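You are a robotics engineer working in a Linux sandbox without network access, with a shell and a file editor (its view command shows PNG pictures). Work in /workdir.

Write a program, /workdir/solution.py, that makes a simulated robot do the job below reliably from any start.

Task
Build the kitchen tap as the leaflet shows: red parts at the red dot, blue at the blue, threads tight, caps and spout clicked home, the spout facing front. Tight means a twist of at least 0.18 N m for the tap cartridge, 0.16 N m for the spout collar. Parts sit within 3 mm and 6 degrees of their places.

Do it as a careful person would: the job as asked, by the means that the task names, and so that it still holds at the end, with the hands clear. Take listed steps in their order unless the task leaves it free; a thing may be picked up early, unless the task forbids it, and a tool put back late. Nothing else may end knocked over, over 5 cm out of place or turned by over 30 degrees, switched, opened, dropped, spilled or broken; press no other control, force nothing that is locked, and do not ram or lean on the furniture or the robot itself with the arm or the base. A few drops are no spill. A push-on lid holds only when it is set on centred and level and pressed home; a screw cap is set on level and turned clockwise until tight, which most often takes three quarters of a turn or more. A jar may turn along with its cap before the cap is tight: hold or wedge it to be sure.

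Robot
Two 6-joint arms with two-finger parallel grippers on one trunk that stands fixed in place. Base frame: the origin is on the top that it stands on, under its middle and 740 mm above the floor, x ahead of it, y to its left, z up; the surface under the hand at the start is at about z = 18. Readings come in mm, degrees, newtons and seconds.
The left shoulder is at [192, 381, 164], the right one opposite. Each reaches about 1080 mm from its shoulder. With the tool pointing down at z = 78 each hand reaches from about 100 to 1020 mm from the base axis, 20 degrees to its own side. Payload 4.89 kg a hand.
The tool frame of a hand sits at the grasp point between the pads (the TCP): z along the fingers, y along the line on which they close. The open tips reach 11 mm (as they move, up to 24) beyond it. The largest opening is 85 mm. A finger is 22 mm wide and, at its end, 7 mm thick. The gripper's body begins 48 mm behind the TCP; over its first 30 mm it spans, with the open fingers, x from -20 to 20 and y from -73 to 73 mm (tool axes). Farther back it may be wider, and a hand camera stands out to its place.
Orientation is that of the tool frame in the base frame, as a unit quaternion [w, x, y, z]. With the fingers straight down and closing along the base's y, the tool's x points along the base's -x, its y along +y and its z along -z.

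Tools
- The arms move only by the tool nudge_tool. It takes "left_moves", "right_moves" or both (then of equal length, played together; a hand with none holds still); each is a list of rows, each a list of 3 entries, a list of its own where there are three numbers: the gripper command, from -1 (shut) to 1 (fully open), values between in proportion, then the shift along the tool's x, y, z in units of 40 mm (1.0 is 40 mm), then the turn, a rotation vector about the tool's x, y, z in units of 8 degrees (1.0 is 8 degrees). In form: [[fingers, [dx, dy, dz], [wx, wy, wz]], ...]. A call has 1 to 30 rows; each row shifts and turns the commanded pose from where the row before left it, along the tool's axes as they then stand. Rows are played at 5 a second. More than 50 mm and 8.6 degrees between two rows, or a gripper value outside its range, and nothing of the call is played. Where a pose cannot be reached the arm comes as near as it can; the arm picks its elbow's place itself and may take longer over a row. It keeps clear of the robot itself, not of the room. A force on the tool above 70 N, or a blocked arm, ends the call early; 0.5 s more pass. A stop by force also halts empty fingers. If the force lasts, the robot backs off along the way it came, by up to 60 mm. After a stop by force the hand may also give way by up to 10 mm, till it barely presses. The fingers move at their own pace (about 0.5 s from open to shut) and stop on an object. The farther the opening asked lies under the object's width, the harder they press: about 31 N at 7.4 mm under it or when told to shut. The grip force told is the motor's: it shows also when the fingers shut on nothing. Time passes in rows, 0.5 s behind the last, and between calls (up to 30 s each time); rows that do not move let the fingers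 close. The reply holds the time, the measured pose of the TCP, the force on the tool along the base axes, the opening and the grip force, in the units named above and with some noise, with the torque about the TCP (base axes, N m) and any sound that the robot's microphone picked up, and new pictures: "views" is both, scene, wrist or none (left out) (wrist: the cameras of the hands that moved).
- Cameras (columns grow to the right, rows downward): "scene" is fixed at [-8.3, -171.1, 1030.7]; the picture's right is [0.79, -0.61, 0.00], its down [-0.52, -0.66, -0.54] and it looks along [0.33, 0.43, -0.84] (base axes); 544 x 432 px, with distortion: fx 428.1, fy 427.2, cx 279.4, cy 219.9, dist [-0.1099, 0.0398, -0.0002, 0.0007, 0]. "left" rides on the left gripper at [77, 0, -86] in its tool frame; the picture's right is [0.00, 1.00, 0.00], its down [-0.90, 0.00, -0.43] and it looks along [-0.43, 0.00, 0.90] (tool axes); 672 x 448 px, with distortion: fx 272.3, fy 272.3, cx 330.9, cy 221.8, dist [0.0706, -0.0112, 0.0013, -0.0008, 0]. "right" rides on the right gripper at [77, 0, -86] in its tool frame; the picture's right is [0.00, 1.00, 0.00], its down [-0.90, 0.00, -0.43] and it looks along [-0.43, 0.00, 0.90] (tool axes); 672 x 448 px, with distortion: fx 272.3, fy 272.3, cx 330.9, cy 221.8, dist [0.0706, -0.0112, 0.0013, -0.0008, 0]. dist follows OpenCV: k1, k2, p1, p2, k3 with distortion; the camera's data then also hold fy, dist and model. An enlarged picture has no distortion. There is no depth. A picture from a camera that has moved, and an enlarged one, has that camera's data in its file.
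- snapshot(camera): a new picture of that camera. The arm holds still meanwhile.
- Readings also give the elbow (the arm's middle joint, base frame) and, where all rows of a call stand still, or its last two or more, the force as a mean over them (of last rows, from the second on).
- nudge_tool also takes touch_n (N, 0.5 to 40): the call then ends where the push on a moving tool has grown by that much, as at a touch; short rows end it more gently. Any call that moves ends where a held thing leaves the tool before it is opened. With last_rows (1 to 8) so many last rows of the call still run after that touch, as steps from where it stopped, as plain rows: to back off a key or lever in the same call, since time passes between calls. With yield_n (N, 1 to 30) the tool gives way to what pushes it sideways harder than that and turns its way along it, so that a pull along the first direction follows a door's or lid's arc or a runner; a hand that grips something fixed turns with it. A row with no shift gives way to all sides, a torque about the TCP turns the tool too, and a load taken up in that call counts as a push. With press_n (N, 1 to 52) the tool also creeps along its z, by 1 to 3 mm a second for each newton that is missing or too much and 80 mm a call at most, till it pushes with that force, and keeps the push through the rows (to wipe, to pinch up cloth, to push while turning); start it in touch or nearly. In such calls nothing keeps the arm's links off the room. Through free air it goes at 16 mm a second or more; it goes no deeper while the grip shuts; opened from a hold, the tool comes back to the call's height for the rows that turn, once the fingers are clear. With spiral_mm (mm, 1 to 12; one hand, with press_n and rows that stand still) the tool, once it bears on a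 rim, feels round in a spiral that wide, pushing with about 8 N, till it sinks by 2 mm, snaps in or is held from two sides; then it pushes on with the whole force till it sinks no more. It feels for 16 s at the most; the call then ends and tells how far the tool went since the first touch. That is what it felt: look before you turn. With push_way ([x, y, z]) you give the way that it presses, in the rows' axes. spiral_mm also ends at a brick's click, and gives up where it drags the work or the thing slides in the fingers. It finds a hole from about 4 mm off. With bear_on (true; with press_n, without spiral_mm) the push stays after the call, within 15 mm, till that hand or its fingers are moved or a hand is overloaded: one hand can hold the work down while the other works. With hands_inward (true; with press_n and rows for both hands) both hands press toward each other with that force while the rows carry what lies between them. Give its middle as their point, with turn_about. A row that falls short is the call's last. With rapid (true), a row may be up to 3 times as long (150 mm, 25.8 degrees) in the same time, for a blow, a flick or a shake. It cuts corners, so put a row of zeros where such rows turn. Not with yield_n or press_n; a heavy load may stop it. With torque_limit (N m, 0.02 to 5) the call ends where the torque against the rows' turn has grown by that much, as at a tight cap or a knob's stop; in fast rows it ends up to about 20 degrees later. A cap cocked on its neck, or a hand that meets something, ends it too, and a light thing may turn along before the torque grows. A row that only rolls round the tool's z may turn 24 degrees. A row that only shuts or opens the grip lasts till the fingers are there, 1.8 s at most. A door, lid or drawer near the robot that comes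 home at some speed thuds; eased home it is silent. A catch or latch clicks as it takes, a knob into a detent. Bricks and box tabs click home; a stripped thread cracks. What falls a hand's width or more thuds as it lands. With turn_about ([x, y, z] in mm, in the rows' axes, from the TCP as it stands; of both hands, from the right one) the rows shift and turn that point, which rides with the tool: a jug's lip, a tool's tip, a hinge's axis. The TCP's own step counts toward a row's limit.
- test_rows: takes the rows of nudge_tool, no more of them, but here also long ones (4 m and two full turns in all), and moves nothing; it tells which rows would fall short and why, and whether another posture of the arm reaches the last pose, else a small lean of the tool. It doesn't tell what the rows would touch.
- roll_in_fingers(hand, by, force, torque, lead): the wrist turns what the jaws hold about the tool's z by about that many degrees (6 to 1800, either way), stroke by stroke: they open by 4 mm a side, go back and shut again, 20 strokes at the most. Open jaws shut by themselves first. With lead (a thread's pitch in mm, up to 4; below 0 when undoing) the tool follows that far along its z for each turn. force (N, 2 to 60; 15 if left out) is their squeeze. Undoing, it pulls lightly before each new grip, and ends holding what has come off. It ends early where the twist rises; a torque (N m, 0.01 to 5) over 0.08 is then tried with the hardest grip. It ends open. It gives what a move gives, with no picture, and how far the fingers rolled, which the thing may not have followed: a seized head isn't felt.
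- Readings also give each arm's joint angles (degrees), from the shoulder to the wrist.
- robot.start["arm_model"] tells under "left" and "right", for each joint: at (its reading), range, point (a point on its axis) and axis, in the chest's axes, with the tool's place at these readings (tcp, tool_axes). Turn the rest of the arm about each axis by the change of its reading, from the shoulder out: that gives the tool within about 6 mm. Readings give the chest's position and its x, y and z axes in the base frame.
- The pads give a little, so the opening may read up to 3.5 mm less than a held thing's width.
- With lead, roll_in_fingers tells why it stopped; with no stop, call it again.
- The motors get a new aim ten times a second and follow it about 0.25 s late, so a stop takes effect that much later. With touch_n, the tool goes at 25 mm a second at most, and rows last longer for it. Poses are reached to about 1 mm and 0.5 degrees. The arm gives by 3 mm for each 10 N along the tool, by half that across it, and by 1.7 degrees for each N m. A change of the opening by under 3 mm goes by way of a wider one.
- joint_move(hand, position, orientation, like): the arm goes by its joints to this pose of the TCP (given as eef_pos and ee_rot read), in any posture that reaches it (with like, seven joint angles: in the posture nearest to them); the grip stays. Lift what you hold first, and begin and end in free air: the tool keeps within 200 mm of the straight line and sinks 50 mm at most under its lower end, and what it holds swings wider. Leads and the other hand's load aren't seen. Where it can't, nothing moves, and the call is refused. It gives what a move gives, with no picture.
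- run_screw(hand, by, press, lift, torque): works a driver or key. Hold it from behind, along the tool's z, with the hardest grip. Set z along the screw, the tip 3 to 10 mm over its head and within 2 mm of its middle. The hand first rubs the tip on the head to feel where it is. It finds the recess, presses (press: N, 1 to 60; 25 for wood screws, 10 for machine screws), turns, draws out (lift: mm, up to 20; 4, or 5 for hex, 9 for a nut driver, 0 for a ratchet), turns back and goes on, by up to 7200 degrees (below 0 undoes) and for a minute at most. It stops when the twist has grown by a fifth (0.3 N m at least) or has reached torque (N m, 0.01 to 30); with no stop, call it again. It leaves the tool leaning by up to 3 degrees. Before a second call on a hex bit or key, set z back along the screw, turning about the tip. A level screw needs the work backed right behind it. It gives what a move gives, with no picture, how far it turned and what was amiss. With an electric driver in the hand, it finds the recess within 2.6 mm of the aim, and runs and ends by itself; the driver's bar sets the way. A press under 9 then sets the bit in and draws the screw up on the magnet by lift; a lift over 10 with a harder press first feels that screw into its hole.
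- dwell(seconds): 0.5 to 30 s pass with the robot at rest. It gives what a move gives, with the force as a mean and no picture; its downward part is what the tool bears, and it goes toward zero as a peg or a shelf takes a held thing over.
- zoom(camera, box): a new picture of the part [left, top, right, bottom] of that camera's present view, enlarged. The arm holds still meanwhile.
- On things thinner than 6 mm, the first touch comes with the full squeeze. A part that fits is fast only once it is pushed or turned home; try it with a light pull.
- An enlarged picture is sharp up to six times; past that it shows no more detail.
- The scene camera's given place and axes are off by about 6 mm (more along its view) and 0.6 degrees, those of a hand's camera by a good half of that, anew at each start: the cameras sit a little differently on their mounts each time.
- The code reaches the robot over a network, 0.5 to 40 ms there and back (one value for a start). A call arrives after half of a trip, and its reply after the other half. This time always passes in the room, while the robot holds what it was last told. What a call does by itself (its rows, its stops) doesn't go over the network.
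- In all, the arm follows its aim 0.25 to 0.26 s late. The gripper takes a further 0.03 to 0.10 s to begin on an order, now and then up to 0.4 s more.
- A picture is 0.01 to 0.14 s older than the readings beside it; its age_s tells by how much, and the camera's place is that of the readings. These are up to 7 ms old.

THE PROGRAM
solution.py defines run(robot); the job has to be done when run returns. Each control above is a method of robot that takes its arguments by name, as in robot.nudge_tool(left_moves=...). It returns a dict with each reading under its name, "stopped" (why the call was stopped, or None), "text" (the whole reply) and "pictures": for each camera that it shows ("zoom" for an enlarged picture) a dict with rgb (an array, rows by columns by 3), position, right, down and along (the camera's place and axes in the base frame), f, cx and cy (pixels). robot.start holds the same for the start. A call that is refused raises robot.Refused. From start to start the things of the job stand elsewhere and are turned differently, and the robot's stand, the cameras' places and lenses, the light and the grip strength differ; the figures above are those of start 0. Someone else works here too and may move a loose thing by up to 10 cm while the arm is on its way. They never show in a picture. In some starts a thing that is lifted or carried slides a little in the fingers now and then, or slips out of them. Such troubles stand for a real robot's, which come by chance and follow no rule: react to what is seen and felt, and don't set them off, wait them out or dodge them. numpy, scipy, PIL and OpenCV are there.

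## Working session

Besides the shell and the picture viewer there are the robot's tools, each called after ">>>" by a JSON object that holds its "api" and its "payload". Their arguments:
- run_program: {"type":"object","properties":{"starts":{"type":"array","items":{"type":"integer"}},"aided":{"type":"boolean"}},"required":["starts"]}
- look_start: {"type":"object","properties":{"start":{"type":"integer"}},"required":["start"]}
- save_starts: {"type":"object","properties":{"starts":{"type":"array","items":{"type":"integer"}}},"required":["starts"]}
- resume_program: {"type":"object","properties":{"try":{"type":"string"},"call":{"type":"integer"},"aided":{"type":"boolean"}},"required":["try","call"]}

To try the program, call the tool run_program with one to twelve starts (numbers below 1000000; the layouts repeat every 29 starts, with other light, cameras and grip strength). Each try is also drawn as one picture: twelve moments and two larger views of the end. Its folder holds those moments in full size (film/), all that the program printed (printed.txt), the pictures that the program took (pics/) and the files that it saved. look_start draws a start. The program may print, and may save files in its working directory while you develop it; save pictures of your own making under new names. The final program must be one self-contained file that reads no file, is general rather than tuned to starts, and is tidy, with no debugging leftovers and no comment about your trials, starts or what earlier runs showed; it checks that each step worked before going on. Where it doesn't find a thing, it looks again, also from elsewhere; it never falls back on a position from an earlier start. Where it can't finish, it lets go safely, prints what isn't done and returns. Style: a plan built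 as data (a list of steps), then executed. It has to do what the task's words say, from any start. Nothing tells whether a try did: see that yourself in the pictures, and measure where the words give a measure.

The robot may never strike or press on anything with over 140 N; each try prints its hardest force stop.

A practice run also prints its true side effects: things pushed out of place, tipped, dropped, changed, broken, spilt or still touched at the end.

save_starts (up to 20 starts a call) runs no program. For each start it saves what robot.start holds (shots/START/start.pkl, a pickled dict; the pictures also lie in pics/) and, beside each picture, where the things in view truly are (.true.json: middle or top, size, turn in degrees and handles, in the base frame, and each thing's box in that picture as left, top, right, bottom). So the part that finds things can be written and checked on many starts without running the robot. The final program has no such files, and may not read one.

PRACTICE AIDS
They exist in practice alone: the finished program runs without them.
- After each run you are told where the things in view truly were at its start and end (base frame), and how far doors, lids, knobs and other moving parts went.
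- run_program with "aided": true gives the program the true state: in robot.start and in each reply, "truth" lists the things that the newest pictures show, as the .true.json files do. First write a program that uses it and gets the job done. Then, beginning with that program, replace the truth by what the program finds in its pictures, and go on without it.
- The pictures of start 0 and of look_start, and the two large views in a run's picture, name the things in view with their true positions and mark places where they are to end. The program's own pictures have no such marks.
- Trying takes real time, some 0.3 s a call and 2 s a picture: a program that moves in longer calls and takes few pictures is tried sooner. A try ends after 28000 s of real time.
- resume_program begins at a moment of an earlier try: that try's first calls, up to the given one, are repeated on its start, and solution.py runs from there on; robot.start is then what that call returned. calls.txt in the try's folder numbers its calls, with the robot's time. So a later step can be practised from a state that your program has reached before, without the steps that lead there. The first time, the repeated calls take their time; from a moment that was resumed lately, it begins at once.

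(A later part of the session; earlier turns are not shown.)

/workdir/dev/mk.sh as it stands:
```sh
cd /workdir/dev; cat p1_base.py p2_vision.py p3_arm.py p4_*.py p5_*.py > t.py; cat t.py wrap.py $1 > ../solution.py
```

```bash
cd /workdir/dev; sed -n 1380,2044p final.py
```

```text
                          for cost, hold, tool in rated for play in (GRASP_PLAY, LEAST_PLAY)),
                         key=lambda option: option[0])
        itself, takings = Obstacles(part.solids), {}
        for target in targets:
            placings, best = {}, Grasp(np.inf, None, None, None, target)
            for k, (least_cost, hold, tool, opening) in enumerate(options):
                to_come = placings.get(id(hold)) or lean_cost(target.seats[0] @ hold.tool)
                if least_cost + to_come + 1 >= best.cost:
                    continue
                if k not in takings:
                    takings[k] = least_cost + self.taking(tool, hold.band, opening, itself)
                if takings[k] < best.cost:
                    if id(hold) not in placings:
                        placing = self.placing(target, inverse(hold.tool), hold.band.width)
                        placings[id(hold)] = placing.cost
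                    cost = takings[k] + placings[id(hold)]
                    best = cheapest(best, Grasp(cost, hold.band, tool, opening, target))
            if best.band:
                yield best


# ---------------------------------------------------------------------------------------------
# Getting about and finding things
# ---------------------------------------------------------------------------------------------

PARKING = {"left": shift(-260, 720, 420) @ turn(z=140) @ DOWN,
           "right": shift(300, -680, 420) @ DOWN}
LOOKOUTS = [(380, 320), (420, 0), (380, 640), (620, 320), (420, -250)]

# Viewpoints are given by distance, pitch and yaw.
OVERVIEW = (480, 10, 0)
CALIBRATION_VIEWS = [(240, 0, 0), (260, 30, 75), (250, 45, 35), (250, 45, -35), (260, 30, -75)]
SURVEY_VIEWS = [(545, 12, 0), (500, 20, 55), (500, 20, -55)]
WIDE_VIEWS = [(420, 25, 80), (420, 25, -80)]

FAINT, LIKELY, CLEAR = 0.25, 0.36, 0.66  # grades of a match
SLACK, SLACK_ANGLE = 2.3, 3.5  # how far a fitted part may seem to be from its place


class Scout:
    """Moves the working hand about and keeps track of where things are."""

    def __init__(self, robot, wanted):
        self.hand, self.idle_hand = Hand("right", robot), Hand("left", robot)
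        self.wanted = wanted  # (kind, port) for each part of the tap
        self.station = None
        self.held = None  # the part in the fingers, with its pose in the tool frame
        self.upset = set()  # the kinds of which a part may have toppled

    def obstacles(self, without=None):
        """What the working arm has to keep clear of."""
        robot = CAMERA_POLE + swollen(self.idle_hand.trunk(self.idle_hand.joints), OWN_ROOM)
        if not self.station:
            return Obstacles(robot + BENCH)
        return Obstacles(robot + self.station.solids(without) + self.station.leaflets())

    def way_to(self, goal, onward=(), least_room=0.1):
        """A clear way to the goal from which the onward poses are in reach, or None."""
        hand, load = self.hand, [hand_balls(round(self.hand.width))]
        load.append(as_balls(self.held.hull) if self.held else hand_balls(round(hand.opening)))
        ways = hand.routes(hand.aim, goal, np.vstack(load), self.obstacles(), least_room)
        return next((way for way in islice(ways, 0, 5, 2) if hand.reaches([*way, *onward])), None)

    def go_to_look(self, stands):
        """Goes, with open fingers, to the first of these poses that there is a way to."""
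        self.hand.opening = FULL_OPENING
        for stand in stands:
            way = self.way_to(stand, least_room=ROOM / 2)
            if way:
                return self.hand.follow(way)
        raise OutOfSight("the camera cannot be brought to see the place")

    def face(self, target, distance, pitch, yaw):
        """Points the camera at the target, from this side or from the nearest that is open."""
        detours = product((1, 1.25), (0, -12, 12, -24), (0, 30, -30, 60, -60, 100, -100))
        self.go_to_look(self.hand.aimed_at(target, farther * distance, pitch + tip, yaw + swivel)
                        for farther, tip, swivel in detours)

    def look_round(self, part, margin):
        """Two slanting views of a part, from sides that are open and take little travel."""
        hand, views = self.hand, []
        blockers = Obstacles(self.station.solids(without=part))
        stands = [hand.aimed_at(part.middle, 190 + part.kind.shape.radius, pitch, yaw)
                  for pitch in (45, 30) for yaw in range(0, 360, 20)]

        def bearing(stand):
            return hand.eye_at(stand) - part.middle

        def cost(stand):
            hidden = blockers.hide(part.hull[::3], hand.eye_at(stand)).mean()
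            apart = angle_between(bearing(stand), bearing(hand.aim)) if views else 0
            return (hand.travel(stand) + 500 * hidden - 8 * angle_between(bearing(stand), UP)
                    - 50 * min(apart, 50))

        for _ in range(2):
            self.go_to_look(sorted(stands, key=cost))
            views.append(hand.look(part.surroundings(margin)))
        return views

    def use_hand(self, name="left"):
        """Goes on with this hand, after parking the other one."""
        if self.hand.name != name:
            self.go_to_look([PARKING[self.hand.name]])
            self.hand, self.idle_hand = self.idle_hand, self.hand

    def find_tap(self):
        for x, y in LOOKOUTS:
            self.face((x, y, BOARD_TOP), 580, 10, 0)
            view = self.hand.look(list(product((x - 230, x + 140), (y - 380, y + 380), [DOT_TOP])))
            matches = ranked(spot_tap(view))
            if matches:
                robot_solids = CAMERA_POLE + self.hand.foot + self.idle_hand.foot
                self.station = Station(matches[0].pose, robot_solids)
                return
        raise Trouble("the tap's body is not in sight")

    def balance_colours(self):
        """Finds the colour cast of the hand's camera, judging by the board."""
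        board = carry(self.station.tap, BOARD_GRID)
        self.face(board.mean(0), *OVERVIEW)
        self.hand.cast += self.hand.look(board).cast(board, "board")

    def look_at_holder(self):
        """Looks whether the spout stands in its holder, and how it is turned."""
        station = self.station
        station.forget(SPOUT)
        above = carry(station.tap, SPOUT_HOLDER + 100 * UP)
        self.face(above, 420, 15, -30)
        view = self.hand.look(around(above, 140))
        guesses = [Match(view.likeness(SPOUT.shape, pose[None])[0], pose)
                   for pose in map(station.in_holder, range(0, 360, 6))]
        spread = (4, 4, 1, 0.5, 0.5, 4)
        match = ranked(fit([view], SPOUT.shape, guess.pose, spread, station.solids())
                       for guess in ranked(guesses)[:3])[0]
        if match.score > LIKELY:
            station.loose.append(Part(SPOUT, station.in_holder(heading(match.pose[:3, 0]))))

    def calibrate(self):
        """Finds out exactly how the camera sits on the hand and where the tap is."""
        hand, station = self.hand, self.station
        tap, given_mount, sightings = station.tap, hand.mount, []
        marked = [*product((-65, -15), (-112, 112), [DOT_TOP]), (25, 0, THREAD_TOP)]
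        for viewpoint in [OVERVIEW, *CALIBRATION_VIEWS]:
            self.face(carry(tap, (-30, 0, DOT_TOP)), *viewpoint)
            view = hand.look(carry(tap, marked))
            for shape, place in LANDMARKS:
                pose, blockers = tap @ shift(*place), placed(tap, DECK + SIDE_PORTS)
                match = fit([view], shape, pose, (3, 3, 5, 0, 0, 0), blockers,
                            frame=along(origin(pose), view.eye), rounds=16)
                if match.score > CLEAR:
                    seen = carry(inverse(view.camera), origin(match.pose))
                    sightings.append((view.tool, place, seen[:2] / seen[2]))
            if sightings:
                hand.mount, tap, misses = solve_mount(sightings, given_mount, station.tap)
        if len(sightings) < 9 or np.median(misses) > 0.4:
            raise Trouble("the camera could not be calibrated on the tap")
        station.tap = tap

    def survey(self, viewpoint):
        """Looks all round for the parts that are not on the tap, and gives the views."""
        station, views = self.station, []
        missing = Counter(kind for kind, port in self.wanted if (kind, port) not in station.built)
        if missing[SPOUT] and not station.loose_of(SPOUT):
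            self.look_at_holder()
        for side in (-1, 1):
            self.face(carry(station.tap, (30, side * 190, BOARD_TOP)), *viewpoint)
            for xs in ((-120, 170), (-360, -70)):
                corners = list(product(xs, (-40 * side, 420 * side), [BOARD_TOP]))
                views.append(self.hand.look(carry(station.tap, corners)))
        station.forget(*SEARCH_ORDER)
        for kind in filter(missing.get, SEARCH_ORDER):
            count = missing[kind]
            for match in search(views, kind.shape, kind.rests, USUAL_FLOORS, station, count + 3):
                part = Part(kind, match.pose)
                if (len(station.loose_of(kind)) < count and match.score > LIKELY
                        and all(norm(part.middle - other.middle) > 14 for other in station.loose)):
                    station.loose.append(part)
        return views

    def measure(self, part, views):
        """Corrects the pose of a loose part, and tells whether the views really show it."""
        kind, station = part.kind, self.station
        blockers, holder = station.solids(without=part), carry(station.tap, SPOUT_HOLDER)
        if kind is SPOUT and norm(origin(part.pose) - holder) < 8:
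            match = fit(views, kind.shape, part.pose, (2, 2, 1, 0.5, 0.5, 3), blockers)
            pose = station.in_holder(heading(origin(match.pose @ on_arch(150)) - holder))
        else:
            floor = next((floor for floor in FLOORS if abs(floor - part.bottom) < 2), None)
            spread = kind.shape.spread * [1, 1, 0.6 if floor is None else 0.12, 1, 1, 0.6]
            match = fit(views, kind.shape, part.pose, spread, blockers, floor)
            pose = resting(kind, match.pose, floor)
        if match.score > kind.sure:
            part.pose = pose
        return match.score > kind.sure

    def study(self, part):
        """Close views that show the part, whose pose is corrected."""
        kind, shape = part.kind, part.kind.shape
        self.face(part.middle, 210 + shape.radius, 0, 0)
        views, blockers = [self.hand.look(part.surroundings(15))], self.station.solids(without=part)
        if kind not in self.upset and self.measure(part, views):
            axis = fit_either_way(views, shape, part.pose, blockers).pose[:3, 2]
            if kind is WASHER or axis @ part.pose[:3, 2] > 0:
                return views
        views += self.look_round(part, 25)
        turns = tilted(range(0, 181, 18), 18, {HANDLE: (0, 30, 60), SPOUT: ()}.get(kind, (0,)))
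        guesses = [part.pose, *(shape.centred(part.middle, axes) for axes in turns)]
        rough = fit_any(views, shape, guesses, (4, 4, 5), blockers)
        part.pose = fit_either_way(views, shape, rough.pose, blockers).pose
        if not self.measure(part, views):
            raise OutOfSight("it is not there")
        return views

    def trace_spout(self, view, place):
        """The best match for the spout, if the patch of brass seen at this place is its plug."""
        shape, blockers = SPOUT.shape, self.station.solids(fixtures=SUPPORTS)
        views = [view]
        for viewpoint in WIDE_VIEWS:
            self.face(place, *viewpoint)
            views.append(self.hand.look(around(place, 1.5 * shape.radius)))
        plug, taken = shift(*crossing(views, "brass", place)), Obstacles(blockers)

        def best(piece, poses, scatter):
            free = [pose for pose in poses if taken.gap(as_balls(carry(pose, piece.hull))) > -12]
            if not free:
                raise OutOfSight("there is no room for the spout")
            return fit_any(views, piece, free, scatter, blockers)

        turns = tilted(range(26, 147, 8), 6)
        stem = best(STEM, [plug @ axes @ shift(z=PLUG_LENGTH / 2) for axes in turns], 3)
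        return best(shape, [stem.pose @ turn(z=roll) for roll in range(0, 360, 4)], 1)

    def suspects(self, kind, views):
        """Matches for a part of this kind that lies in an unusual way or place."""
        if kind is SPOUT:
            for view in views:
                for place in filter(self.station.takes_in, spots(view, "brass", BOARD_TOP)):
                    with suppress(OutOfSight):
                        yield self.trace_spout(view, place)
        else:
            rests = kind.rests + kind.odd_rests
            yield from search(views, kind.shape, rests, FLOORS, self.station, 16)[:6]

    def candidates(self, kind, near):
        """Loose parts that may be of this kind: those known, then those that surveys turn up."""
        station = self.station
        for viewpoint in [None, *SURVEY_VIEWS]:
            views = self.survey(viewpoint) if viewpoint else []
            yield from sorted(station.loose_of(kind), key=lambda part: norm(part.middle - near))
            for match in self.suspects(kind, views):
                if match.score > FAINT:
                    station.loose.append(Part(kind, match.pose))
                    yield station.loose[-1]

    def find(self, kind, near):
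        """A loose part of this kind, and the close views that show it."""
        searched = []
        for part in self.candidates(kind, near):
            if all(norm(part.middle - place) > 10 for place in searched):
                searched.append(part.middle)
                with suppress(OutOfSight):
                    return part, self.study(part)
            self.station.loose.remove(part)
        raise Trouble(f"no {kind.name} is to be seen")

    def examine(self, kind, port):
        """The part of this kind on the port, or None. It counts as built if it sits straight."""
        station, shape = self.station, kind.shape
        home = station.on_port(port, kind.home) @ turn(z=kind.yaw)
        for part in station.askew(kind, port):
            station.loose.remove(part)
        expected = station.built.setdefault((kind, port), Part(kind, home))
        views = self.look_round(expected, 10 + (kind.entry - kind.home) / 2)
        del station.built[kind, port]
        guesses = [home @ shift(z=rise) @ turn(z=yaw) for yaw in range(0, shape.period or 1, 15)
                   for rise in np.arange(0, kind.entry - kind.home + 4, 8)]
        match = fit_any(views, shape, guesses, (1.5, 1.5, 3), station.solids())
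        part, change = Part(kind, match.pose), inverse(home) @ match.pose
        if match.score < kind.sure:
            return None
        off = max(norm(origin(change)[:2]), part.pose[2, 3] - kind.seat)
        if off < SLACK and tilt_of(change) < SLACK_ANGLE:
            station.built[kind, port] = part
        else:
            station.loose.append(part)
< truncated lines 286-341 >
...nd.width - band.width) > 3:
            self.barred.append(tool)
            raise Trouble("the fingers did not close on it")

    def plan_taking(self, part, target):
        """A grasp for the target, else for a spot where the part can be taken better, or None."""
        kind, planner = part.kind, self.planner(without=part)
        fitting = [band for band in kind.bands if band.tips is not None]

        def direct(pose):
            return target.seats and list(planner.grasps(Part(kind, pose), fitting, [target]))

        moves, spare = tee(planner.grasps(part, kind.bands, self.station.asides(part)))
        helpful = (grasp for grasp in moves if direct(grasp.target.seats[0]))
        return next(chain(direct(part.pose), helpful, spare), None)

    def make_way(self, part):
        """Picks up, to lay it aside, this part with the other hand or the part most in its way."""
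        if norm((part.middle - self.hand.base)[:2]) < LEAST_REACH:
            self.use_hand(self.idle_hand.name)
            self.balance_colours()
            self.calibrate()
            return self.take(part.kind, part.middle, ASIDE)
        others = [other for other in self.station.loose if other.kind not in (WASHER, SPOUT)
                  and 0 < norm(other.middle - part.middle) < HOVER]
        if not others:
            raise Trouble("there is no way to take it")
        nearest = min(others, key=lambda other: norm(other.middle - part.middle))
        return self.take(nearest.kind, nearest.middle, ASIDE)

    def take(self, kind, near, target):
        """Picks up a part of this kind for the target, or else what is in its way."""
        hand, looked = self.hand, False
        part, views = self.find(kind, near)
        self.station.sought = part
        for _ in range(12):
            grasp = self.plan_taking(part, target)
            if not grasp and target is ASIDE:
                raise Trouble("there is no way to take what lies beside it")
            if not grasp:
                return self.make_way(part)
            hand.opening, hover = grasp.opening, grasp.tool @ shift(z=-HOVER)
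            if looked and alike(hand.aim, hover, 12) and hand.reaches([grasp.tool]):
                break
            if self.go_before(grasp.tool, hover):
                looked = True
                if not self.measure(part, [*views, hand.look(part.surroundings(15))]):
                    raise Trouble("it is no longer where it was")
        else:
            raise Trouble("it is out of reach")
        if abs(hand.width - grasp.opening) > 2:
            hand.set_opening(grasp.opening)
        self.come_in(grasp.tool, grasp.tool[:3, 2])
        self.grip(grasp.tool, grasp.band)
        off = origin(inverse(hand.pose) @ grasp.tool) * [1, 0, 1]
        hand.slide(shift(z=PLUG_LENGTH + 12 if kind is SPOUT else 18) @ hand.aim, touch=20)
        self.held = Load(kind, shift(*off) @ inverse(grasp.tool) @ part.pose, grasp.target)
        self.station.loose.remove(part)

    def check_hold(self):
        """Looks whether the part has slid or swung between the fingers."""
        hand, part = self.hand, self.carried()
        shape, views = part.kind.shape, [hand.look(part.surroundings(15))]
        pads, sight = hand.pose @ shift(z=tip_reach(hand.width) - 6), part.middle - views[0].eye

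        def refit(pose, way, slide, drift, swing):
            sway, frame = 30 / shape.radius, pads @ turn(y=heading((way @ pads[:3, :3])[[2, 0]]))
            spread = (drift, 0.3, slide, sway / 3, sway * swing + 0.5, 0.5)
            return fit(views, shape, pose, spread, [], frame=frame)

        def moved(match, place=origin(pads)):
            return carry(match.pose @ inverse(part.pose), place) - place

        firm, sunk = refit(part.pose, sight, 0.1, 0.8, 1), refit(part.pose, UP, 4, 0.2, 3)
        has_sunk = -moved(sunk)[2] > max(2, shape.radius / 20) and sunk.score > firm.score - 0.01
        match = loose = sunk if has_sunk else firm
        for far in (4, 10, 4, 2):
            loose = ranked([loose, refit(loose.pose, sight, far, far, far)])[0]
        strayed = moved(loose, origin(part.pose)) - has_sunk * moved(sunk)
        if loose.score > match.score + 0.1 or norm(np.cross(strayed, unit(sight))) > 2.5:
            match = loose
        if not hand.gripping or match.score < LIKELY:
            raise Trouble("it is not to be seen between the fingers")
        self.held.pose = inverse(hand.pose) @ match.pose

    def plan_putting(self):
        """The pose of the tool for putting the held part down: aside, if not on its target."""
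        held, planner = self.held, self.planner()
        for held.target in chain([held.target], self.station.asides(self.carried())):
            tool = planner.placing(held.target, held.pose, self.hand.width).tool
            if tool is not None:
                return tool
        raise Trouble("there is no way to put it down")

    def bring_over(self):
        """Carries the held part to just above its target, and gives the pose to go down to."""
        hand, looked = self.hand, False
        for _ in range(12):
            tool = self.plan_putting()
            entry = shift(z=self.held.target.rise + 3) @ tool
            if looked and alike(hand.aim, shift(z=17) @ entry, 3):
                hand.settle(entry)
                return tool
            if self.go_before(tool, shift(z=17) @ entry):
                looked = True
                self.check_hold()
        raise Trouble("it cannot be brought to its place")

    def put_down(self):
        """Pushes the held part on its target, feeling round for the way in if need be."""
        hand, tool = self.hand, self.bring_over()
        kind, port = self.held.kind, self.held.target.port
        force = kind.push if port else LIGHT_PUSH

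        def excess():
            return hand.pose[2, 3] - tool[2, 3]

        hand.clicked = False
        hand.press(force, excess())
        if port and excess() > SLACK and not hand.clicked:
            hand.creep(-UP, force, spiral_mm=round(1.5 * kind.shape.leeway))
            hand.press(force, excess())
        if excess() > 2 * SLACK and not hand.clicked:
            raise Trouble("it stopped short of its seat")
        if port and excess() < -4 * SLACK and not hand.clicked:
            raise Trouble("it missed its seat")
        if port:
            self.station.built[kind, port] = self.carried()
        else:
            self.station.loose.append(Part(kind, self.carried().pose))
            self.upset.add(kind)
        self.held = None

    def let_go(self):
        if self.hand.gripping:
            self.hand.set_opening(self.hand.width + RELEASE_PLAY)

    def back_off(self):
        """Lifts the hand. It lets go of what it does not carry, and gives up a load that sticks."""
        hand, load = self.hand, self.held
        hand.aim, self.held = hand.pose, None
        if load:
            hand.slide(shift(z=HOVER) @ hand.aim, touch=20)
            self.held = load
        else:
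            self.let_go()
            free = hand.aim @ shift(z=-PAD_LENGTH)
            above = hand.raised(free, hand.aim[2, 3] + HOVER)
            hand.follow(straight(hand.aim, free, stride=10) + straight(free, above))

    def reach_down(self, part, seats, opening):
        """Brings the open fingers down round a part on the tap, as if it were on a seat."""
        hand, band = self.hand, part.kind.bands[0]
        held = inverse(shift(band.x, 0, band.tips + tip_reach(band.width)) @ DOWN)
        target = Target(seats, ledge=part.kind.ledge)
        tool = self.planner(without=part).placing(target, held, band.width).tool
        self.let_go()
        if tool is None or not alike(hand.pose, tool, 4):
            self.back_off()
            hand.opening = opening
            if tool is None or not self.go_before(tool, shift(z=HOVER) @ tool):
                raise Trouble("it is out of reach")
            self.come_in(tool, -UP)
        return tool

    def regrip(self, kind, port):
        """Takes hold of a part that sits on the tap."""
        part, band = self.station.built[kind, port], kind.bands[0]
        seat = origin(self.station.on_port(port, np.clip(part.pose[2, 3], kind.home, kind.seat)))
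        seats = [pose_of(seat, turn(z=heading(part.pose[:3, 0]) + yaw)) for yaw in kind.turns()]
        self.grip(self.reach_down(part, seats, band.width + GRASP_PLAY), band)

    def centre(self, washer, port):
        """Slides a washer from the port's rim into its recess by closing the fingers round it."""
        seat, width = self.station.on_port(port, WASHER.seat), WASHER.bands[0].width
        off = (washer.middle - origin(seat))[:2]
        seats = [pose_of(origin(seat), turn(z=heading(off) + side)) for side in (-90, 90)]
        self.hand.settle(self.reach_down(washer, seats, width + GRASP_PLAY + 2 * norm(off)))
        for play in (2 * norm(off) + 4, 1, RELEASE_PLAY):
            self.hand.set_opening(width + play)

    def set_on(self, kind, port):
        """Fetches a part and pushes it on its port, by way of the board if it has to."""
        if kind is WASHER and self.station.askew(kind, port):
            return self.centre(self.station.askew(kind, port)[0], port)
        for _ in range(4):
            if (kind, port) in self.station.built:
                return
            if not self.held:
                self.use_hand("left")
                target = self.station.target(kind, port)
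                self.take(kind, origin(target.seats[0]), target)
            self.put_down()
            if (kind, port) not in self.station.built:
                self.back_off()
        raise Trouble("it cannot be taken in a way that fits")

    def tighten(self, kind, port):
        hand, part = self.hand, self.station.built[kind, port]
        self.regrip(kind, port)
        hand.press(kind.push)
        for margin in TORQUE_MARGINS:
            before = hand.pose[2, 3]
            tight = hand.roll(kind.thread.pitch, margin * kind.thread.torque)
            part.pose = shift(z=hand.pose[2, 3] - before) @ part.pose
            if tight:
                return
        raise Trouble("it does not become tight")

    def click_home(self, kind, port):
        """Presses harder if no click was heard yet; if there still is none, tries a light pull."""
        hand = self.hand
        if not hand.clicked:
            self.regrip(kind, port)
            hand.press(2 * kind.push)
        if not hand.clicked and hand.creep(UP, LIGHT_PUSH, rows=4) > SLACK:
            raise Trouble("it does not click home")

    def inspect(self, kind, port):
        """Steps back, looks whether the part is home, and turns it if it points the wrong way."""
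        hand, station = self.hand, self.station
        for _ in range(3):
            if hand.opening < FULL_OPENING:
                self.back_off()
            part, home = self.examine(kind, port), station.on_port(port, kind.home)
            if (kind, port) not in station.built or abs(part.pose[2, 3] - kind.home) > SLACK:
                raise Trouble("it does not sit right")
            yaw = heading((inverse(home) @ part.pose)[:3, 0])
            part.pose = home @ turn(z=yaw)
            twist = wrapped(kind.yaw - yaw, kind.shape.period) if kind.shape.period else 0
            if abs(twist) < SLACK_ANGLE:
                return
            self.regrip(kind, port)
            hand.slide(home @ turn(z=twist) @ inverse(home) @ hand.aim, touch=15)
            part.pose = home @ turn(z=yaw + twist)
            hand.press(kind.push)
        raise Trouble("it cannot be turned the right way")

    def withdraw(self):
        self.face(carry(self.station.tap, (0, 0, PORT_TOP)), *OVERVIEW)

    def recover(self, kind=None, port=None):
        """Brings the hand into the open after a failure, and looks how things stand now."""
        hand = self.hand
        hand.act("dwell", seconds=1)
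        hand.aim = hand.pose
        if not hand.gripping:
            self.held = None
        among_parts = hand.opening < FULL_OPENING and hand.pose[2, 3] < CLEAR_HEIGHT
        if among_parts or (hand.gripping and not self.held):
            self.back_off()
        if kind and not self.held:
            self.upset.add(kind)
            if not self.examine(kind, port):
                self.station.forget(kind)

    def give_up(self):
        """Lays aside what the hand holds, and lifts the hand."""
        with suppress(Trouble):
            self.recover()
            if self.held:
                self.held.target = ASIDE
                self.put_down()
        with suppress(Trouble):
            if self.held:
                self.hand.press(LIGHT_PUSH, self.carried().bottom)
            self.held = None
            self.back_off()


# ---------------------------------------------------------------------------------------------
# The plan
# ---------------------------------------------------------------------------------------------

Step = namedtuple("Step", "title actions arguments", defaults=((),))


def fitting(kind, port, *fastening):
    actions = [Builder.set_on, *fastening, Builder.inspect]
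    return Step(f"fit the {kind.name} at the {port} port", actions, (kind, port))


SIDES = ("red", "blue")
PLAN = [
    Step("park the idle hand", [Builder.use_hand]),
    Step("find the tap's body", [Builder.find_tap, Builder.balance_colours]),
    Step("calibrate the camera", [Builder.look_at_holder, Builder.calibrate]),
    *[fitting(WASHER, side) for side in SIDES],
    *[fitting(CARTRIDGE[side], side, Builder.tighten) for side in SIDES],
    *[fitting(SHROUD, side) for side in SIDES],
    *[fitting(HANDLE, side) for side in SIDES],
    *[fitting(CAP[side], side, Builder.click_home) for side in SIDES],
    fitting(COLLAR, "middle", Builder.tighten),
    fitting(SPOUT, "middle", Builder.click_home),
    *[Step(f"check the {side} handle", [Builder.inspect], (HANDLE, side)) for side in SIDES],
    Step("take the hand away", [Builder.withdraw]),
]
ATTEMPTS, REPEATS = 7, 3  # how often a step may fail in all, and in the same way


def carry_out(builder, step):
    """Tries the step until it works, and tells whether it did."""
    builder.start_afresh()
    troubles = Counter()
    while troubles.total() < ATTEMPTS and REPEATS not in troubles.values():
        try:
            if troubles:
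                builder.recover(*step.arguments)
            for action in step.actions:
                action(builder, *step.arguments)
            return True
        except Trouble as trouble:
            troubles[str(trouble)] += 1
            print(f"Attempt {troubles.total()} to {step.title}: {trouble}")
    return False


def run(robot):
    builder = Builder(robot, {step.arguments for step in PLAN if step.arguments})
    for number, step in enumerate(PLAN):
        if not carry_out(builder, step):
            builder.give_up()
            print("Not done:", "; ".join(step.title for step in PLAN[number:]))
            return
    print("The tap is built.")
```

```bash
cd /workdir/dev; sh mk.sh; python3 fin.py go; tail -3 ../solution.py; grep -n -i -E 'open\(|pickle|truth|start [0-9]|trial|debug|todo' ../solution.py
```

```text
lines 2044 long []
once ['run']
attrs never read set()
            print("Not done:", "; ".join(step.title for step in PLAN[number:]))
            return
    print("The tap is built.")
```

>>> {"api": "run_program", "payload": {"starts": [232,235,236,237,240,241,244,245,246,247,248,249]}}

```text
start 232: the program ran to its end; ended at 988 s after 441 calls; force stops 0; side effects: none; picture: runs/036_start232/film.png
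truly, at the start (base frame, mm): fibre washer middle [233.0, 435.0, 37.0], turned -90.0 degrees; valve shroud middle [452.0, 288.0, 39.0], turned 159.0 degrees; cross handle middle [427.0, 418.0, 34.0], turned 19.0 degrees; fibre washer middle [233.0, 45.0, 37.0], turned -90.0 degrees; valve shroud middle [426.0, 181.0, 39.0], turned -15.0 degrees; cross handle middle [251.0, 167.0, 34.0], turned 88.0 degrees; tap cartridge middle [138.0, 273.0, 38.0], turned 28.0 degrees; index cap middle [249.0, 317.0, 34.0], turned 86.0 degrees; tap cartridge middle [222.0, -16.0, 38.0], turned 97.0 degrees; index cap middle [219.0, 70.0, 34.0], turned -177.0 degrees; spout collar middle [245.0, 267.0, 35.0], turned 8.0 degrees; tap spout middle [506.0, -11.0, 119.0], turned 50.0 degrees; leg tube middle [458.0, -95.0, 58.0], turned -90.0 degrees; leg tube middle [383.0, -95.0, 58.0], turned -90.0 degrees; leg tube middle [308.0, -95.0, 58.0], turned -90.0 degrees; tap leaflet middle [612.0, 265.0, 133.0], turned -90.0 degrees
truly, at the end (base frame, mm): fibre washer middle [348.0, 325.0, 101.0], turned 59.0 degrees; valve shroud middle [349.0, 325.0, 117.0], turned 159.0 degrees; cross handle middle [348.0, 325.0, 138.0], turned 45.0 degrees; valve shroud middle [348.0, 155.0, 117.0], turned 135.0 degrees; cross handle middle [348.0, 155.0, 138.0], turned 45.0 degrees; index cap middle [348.0, 325.0, 155.0], turned 86.0 degrees; index cap middle [348.0, 155.0, 155.0], turned -177.0 degrees; spout collar middle [348.0, 240.0, 103.0], turned 8.0 degrees; tap spout middle [289.0, 240.0, 195.0], turned -90.0 degrees
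The tap is built.

start 235: the program ran to its end; ended at 978 s after 435 calls; force stops 0; side effects: none; picture: runs/036_start235/film.png
truly, at the start (base frame, mm): fibre washer middle [233.0, 435.0, 37.0], turned -90.0 degrees; valve shroud middle [371.0, 414.0, 39.0], turned -79.0 degrees; cross handle middle [458.0, 435.0, 34.0], turned -70.0 degrees; fibre washer middle [233.0, 45.0, 37.0], turned -90.0 degrees; valve shroud middle [378.0, 60.0, 39.0], turned -115.0 degrees; cross handle middle [228.0, 220.0, 35.0], turned -82.0 degrees; tap cartridge middle [136.0, 262.0, 38.0], turned -48.0 degrees; index cap middle [261.0, 407.0, 34.0], turned 81.0 degrees; index cap middle [237.0, 91.0, 34.0], turned -85.0 degrees; spout collar middle [448.0, 315.0, 35.0], turned -138.0 degrees; tap spout middle [506.0, -11.0, 119.0], turned 50.0 degrees; leg tube middle [383.0, -95.0, 58.0], turned -90.0 degrees; leg tube middle [458.0, -95.0, 58.0], turned -90.0 degrees; leg tube middle [308.0, -95.0, 58.0], turned -90.0 degrees; leg tube middle [233.0, -95.0, 58.0], turned -90.0 degrees; leg socket middle [383.0, -175.0, 24.0], turned -90.0 degrees
truly, at the end (base frame, mm): fibre washer middle [348.0, 325.0, 101.0], turned 87.0 degrees; valve shroud middle [349.0, 325.0, 117.0], turned -79.0 degrees; cross handle middle [348.0, 325.0, 138.0], turned -45.0 degrees; valve shroud middle [348.0, 155.0, 117.0], turned -109.0 degrees; cross handle middle [348.0, 155.0, 138.0], turned -45.0 degrees; index cap middle [348.0, 325.0, 155.0], turned 83.0 degrees; index cap middle [348.0, 155.0, 155.0], turned -85.0 degrees; spout collar middle [348.0, 240.0, 103.0], turned -142.0 degrees; tap spout middle [289.0, 240.0, 195.0], turned -90.0 degrees
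The tap is built.

start 236: the program ran to its end; ended at 1036 s after 447 calls; force stops 0; side effects: none; picture: runs/036_start236/film.png
truly, at the start (base frame, mm): fibre washer middle [233.0, 635.0, 37.0], turned -90.0 degrees; valve shroud middle [363.0, 634.0, 39.0], turned -86.0 degrees; cross handle middle [458.0, 635.0, 34.0], turned -70.0 degrees; fibre washer middle [233.0, 245.0, 37.0], turned -90.0 degrees; valve shroud middle [447.0, 351.0, 39.0], turned 107.0 degrees; cross handle middle [444.0, 551.0, 34.0], turned -83.0 degrees; tap cartridge middle [165.0, 618.0, 38.0], turned 18.0 degrees; index cap middle [256.0, 577.0, 34.0], turned -64.0 degrees; index cap middle [230.0, 346.0, 34.0], turned -46.0 degrees; spout collar middle [243.0, 430.0, 35.0], turned -120.0 degrees; tap spout middle [506.0, 189.0, 119.0], turned 50.0 degrees; leg tube middle [458.0, 105.0, 58.0], turned -90.0 degrees; leg tube middle [383.0, 105.0, 58.0], turned -90.0 degrees; leg socket middle [458.0, 25.0, 24.0], turned -90.0 degrees; leg socket middle [383.0, 25.0, 24.0], turned -90.0 degrees; orange t-shirt middle [171.0, 955.0, 19.0], its own corners (two of the hem, then the upper outer ends) [[242.0, 1001.0, 2.0], [261.0, 990.0, 2.0], [208.0, 905.0, 1.0], [234.0, 907.0, 2.0]], the middle of its top edge [75.0, 944.0, 21.0], 23% lying open
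truly, at the end (base frame, mm): fibre washer middle [348.0, 525.0, 101.0], turned -90.0 degrees; valve shroud middle [348.0, 525.0, 117.0], turned -86.0 degrees; cross handle middle [348.0, 355.0, 138.0], turned -45.0 degrees; valve shroud middle [348.0, 355.0, 117.0], turned 107.0 degrees; cross handle middle [348.0, 525.0, 138.0], turned 135.0 degrees; tap cartridge middle [348.0, 525.0, 121.0], turned -7.0 degrees; index cap middle [348.0, 525.0, 155.0], turned -65.0 degrees; index cap middle [348.0, 355.0, 155.0], turned -45.0 degrees; spout collar middle [348.0, 440.0, 103.0], turned -118.0 degrees; tap spout middle [289.0, 440.0, 195.0], turned -90.0 degrees
truly, parts that move: glue gun switch turns from 0 (shut) to 90 (open) degrees: 0 at the start, 0 to 0 on the way, 0 at the end
The tap is built.

start 237: the program ran to its end; ended at 986 s after 436 calls; force stops 0; side effects: none; picture: runs/036_start237/film.png
truly, at the start (base frame, mm): fibre washer middle [233.0, 435.0, 37.0], turned -90.0 degrees; valve shroud middle [300.0, 422.0, 39.0], turned -121.0 degrees; cross handle middle [458.0, 435.0, 34.0], turned -70.0 degrees; fibre washer middle [233.0, 45.0, 37.0], turned -90.0 degrees; valve shroud middle [424.0, 327.0, 39.0], turned 73.0 degrees; cross handle middle [340.0, 60.0, 34.0], turned -56.0 degrees; tap cartridge middle [371.0, 499.0, 38.0], turned -115.0 degrees; index cap middle [256.0, 336.0, 34.0], turned -119.0 degrees; tap cartridge middle [162.0, 218.0, 38.0], turned 167.0 degrees; index cap middle [236.0, 124.0, 37.0], turned 91.0 degrees; spout collar middle [447.0, 120.0, 35.0], turned -36.0 degrees; tap spout middle [506.0, -11.0, 119.0], turned 50.0 degrees; leg tube middle [383.0, -95.0, 58.0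], turned -90.0 degrees; orange t-shirt middle [171.0, 755.0, 19.0], its own corners (two of the hem, then the upper outer ends) [[242.0, 801.0, 2.0], [261.0, 790.0, 2.0], [208.0, 705.0, 1.0], [234.0, 707.0, 2.0]], the middle of its top edge [75.0, 744.0, 21.0], 23% lying open; leg tube middle [308.0, -95.0, 58.0], turned -90.0 degrees; leg tube middle [458.0, -95.0, 58.0], turned -90.0 degrees
truly, at the end (base frame, mm): fibre washer middle [348.0, 325.0, 101.0], turned 119.0 degrees; valve shroud middle [348.0, 155.0, 117.0], turned 179.0 degrees; cross handle middle [348.0, 325.0, 138.0], turned -45.0 degrees; valve shroud middle [348.0, 324.0, 117.0], turned -93.0 degrees; cross handle middle [348.0, 155.0, 138.0], turned -45.0 degrees; tap cartridge middle [348.0, 325.0, 121.0], turned -120.0 degrees; index cap middle [348.0, 325.0, 155.0], turned -122.0 degrees; index cap middle [348.0, 155.0, 155.0], turned 169.0 degrees; spout collar middle [348.0, 240.0, 103.0], turned -31.0 degrees; tap spout middle [289.0, 240.0, 195.0], turned -90.0 degrees
The tap is built.

start 240: the program ran to its end; ended at 1022 s after 432 calls; force stops 0; side effects: none; picture: runs/036_start240/film.png
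truly, at the start (base frame, mm): fibre washer middle [233.0, 635.0, 37.0], turned -90.0 degrees; valve shroud middle [244.0, 409.0, 42.0], turned -115.0 degrees; cross handle middle [445.0, 627.0, 34.0], turned -83.0 degrees; fibre washer middle [233.0, 245.0, 37.0], turned -90.0 degrees; valve shroud middle [457.0, 338.0, 39.0], turned -119.0 degrees; cross handle middle [238.0, 530.0, 34.0], turned 84.0 degrees; tap cartridge middle [183.0, 684.0, 38.0], turned -3.0 degrees; index cap middle [230.0, 593.0, 34.0], turned -90.0 degrees; tap cartridge middle [182.0, 337.0, 38.0], turned 85.0 degrees; index cap middle [278.0, 279.0, 34.0], turned 14.0 degrees; spout collar middle [439.0, 416.0, 35.0], turned -43.0 degrees; tap spout middle [506.0, 189.0, 119.0], turned 50.0 degrees; leg tube middle [383.0, 105.0, 58.0], turned -90.0 degrees; leg tube middle [308.0, 105.0, 58.0], turned -90.0 degrees; leg tube middle [458.0, 105.0, 58.0], turned -90.0 degrees; leg socket middle [383.0, 25.0, 24.0], turned -90.0 degrees
truly, at the end (base frame, mm): fibre washer middle [348.0, 524.0, 101.0], turned -90.0 degrees; valve shroud middle [348.0, 525.0, 117.0], turned -44.0 degrees; cross handle middle [348.0, 355.0, 138.0], turned -45.0 degrees; valve shroud middle [348.0, 355.0, 117.0], turned -119.0 degrees; cross handle middle [348.0, 525.0, 138.0], turned -135.0 degrees; tap cartridge middle [348.0, 525.0, 121.0], turned -54.0 degrees; index cap middle [348.0, 525.0, 155.0], turned -127.0 degrees; index cap middle [348.0, 355.0, 155.0], turned 14.0 degrees; spout collar middle [348.0, 440.0, 103.0], turned -40.0 degrees; tap spout middle [289.0, 440.0, 195.0], turned -90.0 degrees
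truly, parts that move: glue gun switch turns from 0 (shut) to 90 (open) degrees: 0 at the start, 0 to 0 on the way, 0 at the end
The tap is built.

start 241: the program ran to its end; ended at 975 s after 432 calls; force stops 0; side effects: none; picture: runs/036_start241/film.png
truly, at the start (base frame, mm): valve shroud middle [438.0, 88.0, 39.0], turned 13.0 degrees; cross handle middle [458.0, 435.0, 34.0], turned -70.0 degrees; fibre washer middle [233.0, 45.0, 37.0], turned -90.0 degrees; valve shroud middle [448.0, 194.0, 39.0], turned 54.0 degrees; cross handle middle [221.0, 184.0, 34.0], turned 169.0 degrees; tap cartridge middle [177.0, 88.0, 38.0], turned 83.0 degrees; index cap middle [285.0, 400.0, 34.0], turned -106.0 degrees; tap cartridge middle [136.0, 221.0, 38.0], turned -123.0 degrees; index cap middle [233.0, 80.0, 34.0], turned -45.0 degrees; spout collar middle [451.0, 331.0, 35.0], turned 71.0 degrees; tap spout middle [506.0, -11.0, 119.0], turned 50.0 degrees; leg tube middle [383.0, -95.0, 58.0], turned -90.0 degrees; leg tube middle [458.0, -95.0, 58.0], turned -90.0 degrees; leg tube middle [308.0, -95.0, 58.0], turned -90.0 degrees; leg tube middle [233.0, -95.0, 58.0], turned -90.0 degrees; leg socket middle [383.0, -175.0, 24.0], turned -90.0 degrees
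truly, at the end (base frame, mm): valve shroud middle [347.0, 155.0, 117.0], turned 12.0 degrees; cross handle middle [348.0, 325.0, 138.0], turned -45.0 degrees; valve shroud middle [348.0, 324.0, 117.0], turned 54.0 degrees; cross handle middle [348.0, 155.0, 138.0], turned 135.0 degrees; index cap middle [348.0, 325.0, 155.0], turned -107.0 degrees; index cap middle [348.0, 155.0, 155.0], turned -47.0 degrees; spout collar middle [348.0, 240.0, 103.0], turned 72.0 degrees; tap spout middle [289.0, 240.0, 195.0], turned -90.0 degrees
The tap is built.

start 244: the program ran to its end; ended at 1010 s after 444 calls; force stops 0; side effects: none; picture: runs/036_start244/film.png
truly, at the start (base frame, mm): fibre washer middle [233.0, 435.0, 37.0], turned -90.0 degrees; valve shroud middle [428.0, 338.0, 39.0], turned -86.0 degrees; cross handle middle [418.0, 420.0, 34.0], turned 18.0 degrees; fibre washer middle [233.0, 45.0, 37.0], turned -90.0 degrees; valve shroud middle [250.0, 315.0, 39.0], turned 1.0 degrees; cross handle middle [236.0, 219.0, 34.0], turned -67.0 degrees; tap cartridge middle [391.0, 513.0, 38.0], turned 44.0 degrees; index cap middle [341.0, 398.0, 34.0], turned -85.0 degrees; index cap middle [231.0, 140.0, 34.0], turned -105.0 degrees; spout collar middle [452.0, 214.0, 35.0], turned 91.0 degrees; tap spout middle [506.0, -11.0, 119.0], turned 50.0 degrees; leg tube middle [383.0, -95.0, 58.0], turned -90.0 degrees; leg tube middle [458.0, -95.0, 58.0], turned -90.0 degrees; leg tube middle [308.0, -95.0, 58.0], turned -90.0 degrees; leg tube middle [233.0, -95.0, 58.0], turned -90.0 degrees; tap leaflet middle [612.0, 305.0, 133.0], turned -93.0 degrees
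truly, at the end (base frame, mm): fibre washer middle [348.0, 325.0, 101.0], turned 106.0 degrees; valve shroud middle [348.0, 325.0, 117.0], turned 110.0 degrees; cross handle middle [348.0, 325.0, 138.0], turned 45.0 degrees; valve shroud middle [348.0, 155.0, 117.0], turned 1.0 degrees; cross handle middle [348.0, 155.0, 138.0], turned -135.0 degrees; tap cartridge middle [348.0, 325.0, 121.0], turned 9.0 degrees; index cap middle [348.0, 325.0, 155.0], turned -90.0 degrees; index cap middle [348.0, 155.0, 154.0], turned -108.0 degrees; spout collar middle [348.0, 240.0, 103.0], turned 91.0 degrees; tap spout middle [289.0, 240.0, 195.0], turned -90.0 degrees
truly, parts that move: glue gun switch turns from 0 (shut) to 90 (open) degrees: 0 at the start, 0 to 0 on the way, 0 at the end
The tap is built.

start 245: the program ran to its end; ended at 1064 s after 447 calls; force stops 0; side effects: none; picture: runs/036_start245/film.png
truly, at the start (base frame, mm): fibre washer middle [233.0, 635.0, 37.0], turned -90.0 degrees; valve shroud middle [449.0, 482.0, 39.0], turned 31.0 degrees; cross handle middle [444.0, 583.0, 34.0], turned -54.0 degrees; fibre washer middle [233.0, 245.0, 37.0], turned -90.0 degrees; valve shroud middle [443.0, 352.0, 39.0], turned -151.0 degrees; cross handle middle [218.0, 387.0, 34.0], turned -42.0 degrees; tap cartridge middle [208.0, 698.0, 38.0], turned -39.0 degrees; index cap middle [241.0, 583.0, 34.0], turned -102.0 degrees; tap cartridge middle [176.0, 521.0, 38.0], turned 18.0 degrees; index cap middle [229.0, 302.0, 38.0], turned -55.0 degrees; spout collar middle [242.0, 496.0, 35.0], turned -98.0 degrees; tap spout middle [506.0, 189.0, 119.0], turned 50.0 degrees; leg tube middle [383.0, 105.0, 58.0],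 turned -90.0 degrees; leg tube middle [458.0, 105.0, 58.0], turned -90.0 degrees; leg tube middle [308.0, 105.0, 58.0], turned -90.0 degrees; leg socket middle [383.0, 25.0, 24.0], turned -90.0 degrees
truly, at the end (base frame, mm): fibre washer middle [348.0, 525.0, 101.0], turned -91.0 degrees; valve shroud middle [348.0, 525.0, 117.0], turned 30.0 degrees; cross handle middle [348.0, 525.0, 138.0], turned -45.0 degrees; valve shroud middle [348.0, 355.0, 117.0], turned -151.0 degrees; cross handle middle [348.0, 355.0, 138.0], turned -45.0 degrees; tap cartridge middle [348.0, 525.0, 121.0], turned -91.0 degrees; index cap middle [348.0, 525.0, 155.0], turned -104.0 degrees; index cap middle [348.0, 355.0, 155.0], turned -98.0 degrees; spout collar middle [348.0, 440.0, 103.0], turned 70.0 degrees; tap spout middle [289.0, 440.0, 195.0], turned -90.0 degrees
The tap is built.

start 246: the program ran to its end; ended at 964 s after 427 calls; force stops 0; side effects: none; picture: runs/036_start246/film.png
truly, at the start (base frame, mm): fibre washer middle [233.0, 435.0, 37.0], turned -90.0 degrees; valve shroud middle [435.0, 399.0, 39.0], turned 90.0 degrees; cross handle middle [212.0, 298.0, 34.0], turned -126.0 degrees; fibre washer middle [233.0, 45.0, 37.0], turned -90.0 degrees; valve shroud middle [255.0, 16.0, 39.0], turned 84.0 degrees; cross handle middle [241.0, 170.0, 34.0], turned 57.0 degrees; tap cartridge middle [399.0, 509.0, 38.0], turned 122.0 degrees; index cap middle [265.0, 389.0, 34.0], turned 99.0 degrees; tap cartridge middle [176.0, -63.0, 38.0], turned -19.0 degrees; index cap middle [219.0, 79.0, 34.0], turned 172.0 degrees; spout collar middle [452.0, 152.0, 35.0], turned -70.0 degrees; tap spout middle [506.0, -11.0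, 119.0], turned 50.0 degrees; leg tube middle [383.0, -95.0, 58.0], turned -90.0 degrees; leg tube middle [458.0, -95.0, 58.0], turned -90.0 degrees; leg tube middle [308.0, -95.0, 58.0], turned -90.0 degrees; leg tube middle [233.0, -95.0, 58.0], turned -90.0 degrees
truly, at the end (base frame, mm): fibre washer middle [348.0, 325.0, 101.0], turned 76.0 degrees; valve shroud middle [348.0, 325.0, 117.0], turned 89.0 degrees; cross handle middle [348.0, 325.0, 138.0], turned 135.0 degrees; valve shroud middle [349.0, 155.0, 117.0], turned 84.0 degrees; cross handle middle [348.0, 155.0, 138.0], turned 45.0 degrees; tap cartridge middle [348.0, 325.0, 121.0], turned 83.0 degrees; index cap middle [348.0, 325.0, 155.0], turned 97.0 degrees; index cap middle [348.0, 155.0, 155.0], turned 171.0 degrees; spout collar middle [348.0, 240.0, 103.0], turned -60.0 degrees; tap spout middle [289.0, 240.0, 195.0], turned -90.0 degrees
The tap is built.

start 247: the program ran to its end; ended at 1028 s after 433 calls; force stops 0; side effects: none; picture: runs/036_start247/film.png
truly, at the start (base frame, mm): fibre washer middle [233.0, 635.0, 37.0], turned -90.0 degrees; valve shroud middle [376.0, 620.0, 39.0], turned -94.0 degrees; cross handle middle [459.0, 594.0, 34.0], turned 144.0 degrees; fibre washer middle [233.0, 245.0, 37.0], turned -90.0 degrees; valve shroud middle [448.0, 513.0, 39.0], turned 105.0 degrees; cross handle middle [233.0, 434.0, 34.0], turned -19.0 degrees; tap cartridge middle [110.0, 697.0, 38.0], turned 110.0 degrees; index cap middle [244.0, 602.0, 34.0], turned 38.0 degrees; tap cartridge middle [157.0, 158.0, 38.0], turned 105.0 degrees; index cap middle [234.0, 362.0, 34.0], turned -105.0 degrees; spout collar middle [361.0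, 254.0, 35.0], turned 0.0 degrees; tap spout middle [506.0, 189.0, 119.0], turned 50.0 degrees; leg tube middle [383.0, 105.0, 58.0], turned -90.0 degrees; leg tube middle [458.0, 105.0, 58.0], turned -90.0 degrees; leg tube middle [308.0, 105.0, 58.0], turned -90.0 degrees; leg socket middle [383.0, 25.0, 24.0], turned -90.0 degrees
truly, at the end (base frame, mm): fibre washer middle [348.0, 525.0, 101.0], turned -91.0 degrees; valve shroud middle [348.0, 525.0, 117.0], turned -97.0 degrees; cross handle middle [349.0, 525.0, 138.0], turned 135.0 degrees; valve shroud middle [348.0, 355.0, 117.0], turned 102.0 degrees; cross handle middle [348.0, 355.0, 138.0], turned 45.0 degrees; index cap middle [348.0, 525.0, 155.0], turned 38.0 degrees; index cap middle [348.0, 355.0, 155.0], turned -106.0 degrees; spout collar middle [348.0, 440.0, 103.0], turned 1.0 degrees; tap spout middle [289.0, 440.0, 195.0], turned -90.0 degrees
The tap is built.

start 248: the program ran to its end; ended at 1090 s after 484 calls; force stops 0; side effects: none; picture: runs/036_start248/film.png
truly, at the start (base frame, mm): fibre washer middle [233.0, 385.0, 37.0], turned -90.0 degrees; valve shroud middle [389.0, 354.0, 39.0], turned 6.0 degrees; cross handle middle [443.0, 98.0, 34.0], turned 28.0 degrees; fibre washer middle [233.0, -5.0, 37.0], turned -90.0 degrees; valve shroud middle [297.0, 21.0, 39.0], turned 127.0 degrees; cross handle middle [225.0, 209.0, 34.0], turned 142.0 degrees; tap cartridge middle [139.0, 212.0, 38.0], turned -59.0 degrees; index cap middle [259.0, 347.0, 34.0], turned -93.0 degrees; tap cartridge middle [83.0, 58.0, 38.0], turned 24.0 degrees; index cap middle [229.0, 129.0, 34.0], turned -76.0 degrees; spout collar middle [459.0, 244.0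, 35.0], turned -132.0 degrees; tap spout middle [506.0, -61.0, 119.0], turned 50.0 degrees; leg tube middle [383.0, -145.0, 58.0], turned -90.0 degrees; leg tube middle [458.0, -145.0, 58.0], turned -90.0 degrees; leg tube middle [308.0, -145.0, 58.0], turned -90.0 degrees; tap leaflet middle [619.0, 225.0, 133.0], turned -90.0 degrees
truly, at the end (base frame, mm): valve shroud middle [349.0, 275.0, 117.0], turned 7.0 degrees; cross handle middle [348.0, 105.0, 138.0], turned 135.0 degrees; valve shroud middle [348.0, 106.0, 117.0], turned 127.0 degrees; cross handle middle [348.0, 275.0, 138.0], turned 135.0 degrees; index cap middle [348.0, 275.0, 155.0], turned -94.0 degrees; index cap middle [348.0, 105.0, 155.0], turned -77.0 degrees; spout collar middle [348.0, 190.0, 103.0], turned -129.0 degrees; tap spout middle [289.0, 190.0, 195.0], turned -90.0 degrees
Attempt 1 to fit the handle at the blue port: stopped in row 6 (left hand): the held thing left the tool; the commanded pose is now the measured one
The tap is built.

start 249: the program ran to its end; ended at 1007 s after 434 calls; force stops 0; side effects: none; picture: runs/036_start249/film.png
truly, at the start (base frame, mm): fibre washer middle [233.0, 635.0, 37.0], turned -90.0 degrees; valve shroud middle [418.0, 635.0, 39.0], turned -120.0 degrees; cross handle middle [432.0, 497.0, 34.0], turned 51.0 degrees; fibre washer middle [233.0, 245.0, 37.0], turned -90.0 degrees; valve shroud middle [280.0, 248.0, 39.0], turned -91.0 degrees; cross handle middle [228.0, 420.0, 34.0], turned -43.0 degrees; tap cartridge middle [300.0, 707.0, 38.0], turned 16.0 degrees; index cap middle [240.0, 587.0, 34.0], turned -10.0 degrees; tap cartridge middle [330.0, 164.0, 38.0], turned 25.0 degrees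; index cap middle [237.0, 303.0, 38.0], turned 97.0 degrees; spout collar middle [445.0, 314.0, 35.0], turned 61.0 degrees; tap spout middle [506.0, 189.0, 119.0], turned 50.0 degrees; tap leaflet middle [612.0, 493.0, 133.0], turned -95.0 degrees; leg tube middle [458.0, 105.0, 58.0], turned -90.0 degrees; leg tube middle [383.0, 105.0, 58.0], turned -90.0 degrees; leg socket middle [458.0, 25.0, 24.0], turned -90.0 degrees
truly, at the end (base frame, mm): fibre washer middle [348.0, 525.0, 101.0], turned -90.0 degrees; valve shroud middle [348.0, 525.0, 117.0], turned -120.0 degrees; cross handle middle [348.0, 525.0, 138.0], turned -46.0 degrees; fibre washer middle [348.0, 355.0, 101.0], turned -91.0 degrees; valve shroud middle [348.0, 355.0, 117.0], turned -91.0 degrees; cross handle middle [348.0, 355.0, 138.0], turned -45.0 degrees; tap cartridge middle [348.0, 525.0, 121.0], turned -2.0 degrees; index cap middle [348.0, 525.0, 155.0], turned -162.0 degrees; tap cartridge middle [348.0, 355.0, 121.0], turned 104.0 degrees; index cap middle [348.0, 355.0, 155.0], turned -180.0 degrees; spout collar middle [348.0, 440.0, 103.0], turned 68.0 degrees; tap spout middle [289.0, 440.0, 195.0], turned -90.0 degrees
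truly, parts that move: glue gun switch turns from 0 (shut) to 90 (open) degrees: 0 at the start, 0 to 0 on the way, 0 at the end
The tap is built.
```

```bash
cd /workdir; cp solution.py dev/final_036.py; ls runs/036_start248 runs/036_start248/film; ls runs/036_start248/pics | tail -4; python3 -c "
from PIL import Image
import glob
print(Image.open('runs/036_start248/film.png').size)
for f in sorted(glob.glob('runs/036_start248/film/*png'))[-3:]: print(f,Image.open(f).size)"
```

```text
runs/036_start248:
calls.txt
film
film.png
pics
printed.txt
solution.py

runs/036_start248/film:
00_0s.png
01_25s.png
02_65s.png
03_94s.png
04_127s.png
05_160s.png
06_309s.png
07_429s.png
08_553s.png
09_687s.png
10_848s.png
11_1090s.png
522_zoom.json
522_zoom.png
526_zoom.json
526_zoom.png
(1280, 1000)
runs/036_start248/film/09_687s.png (640, 400)
runs/036_start248/film/10_848s.png (640, 400)
runs/036_start248/film/11_1090s.png (640, 400)
```

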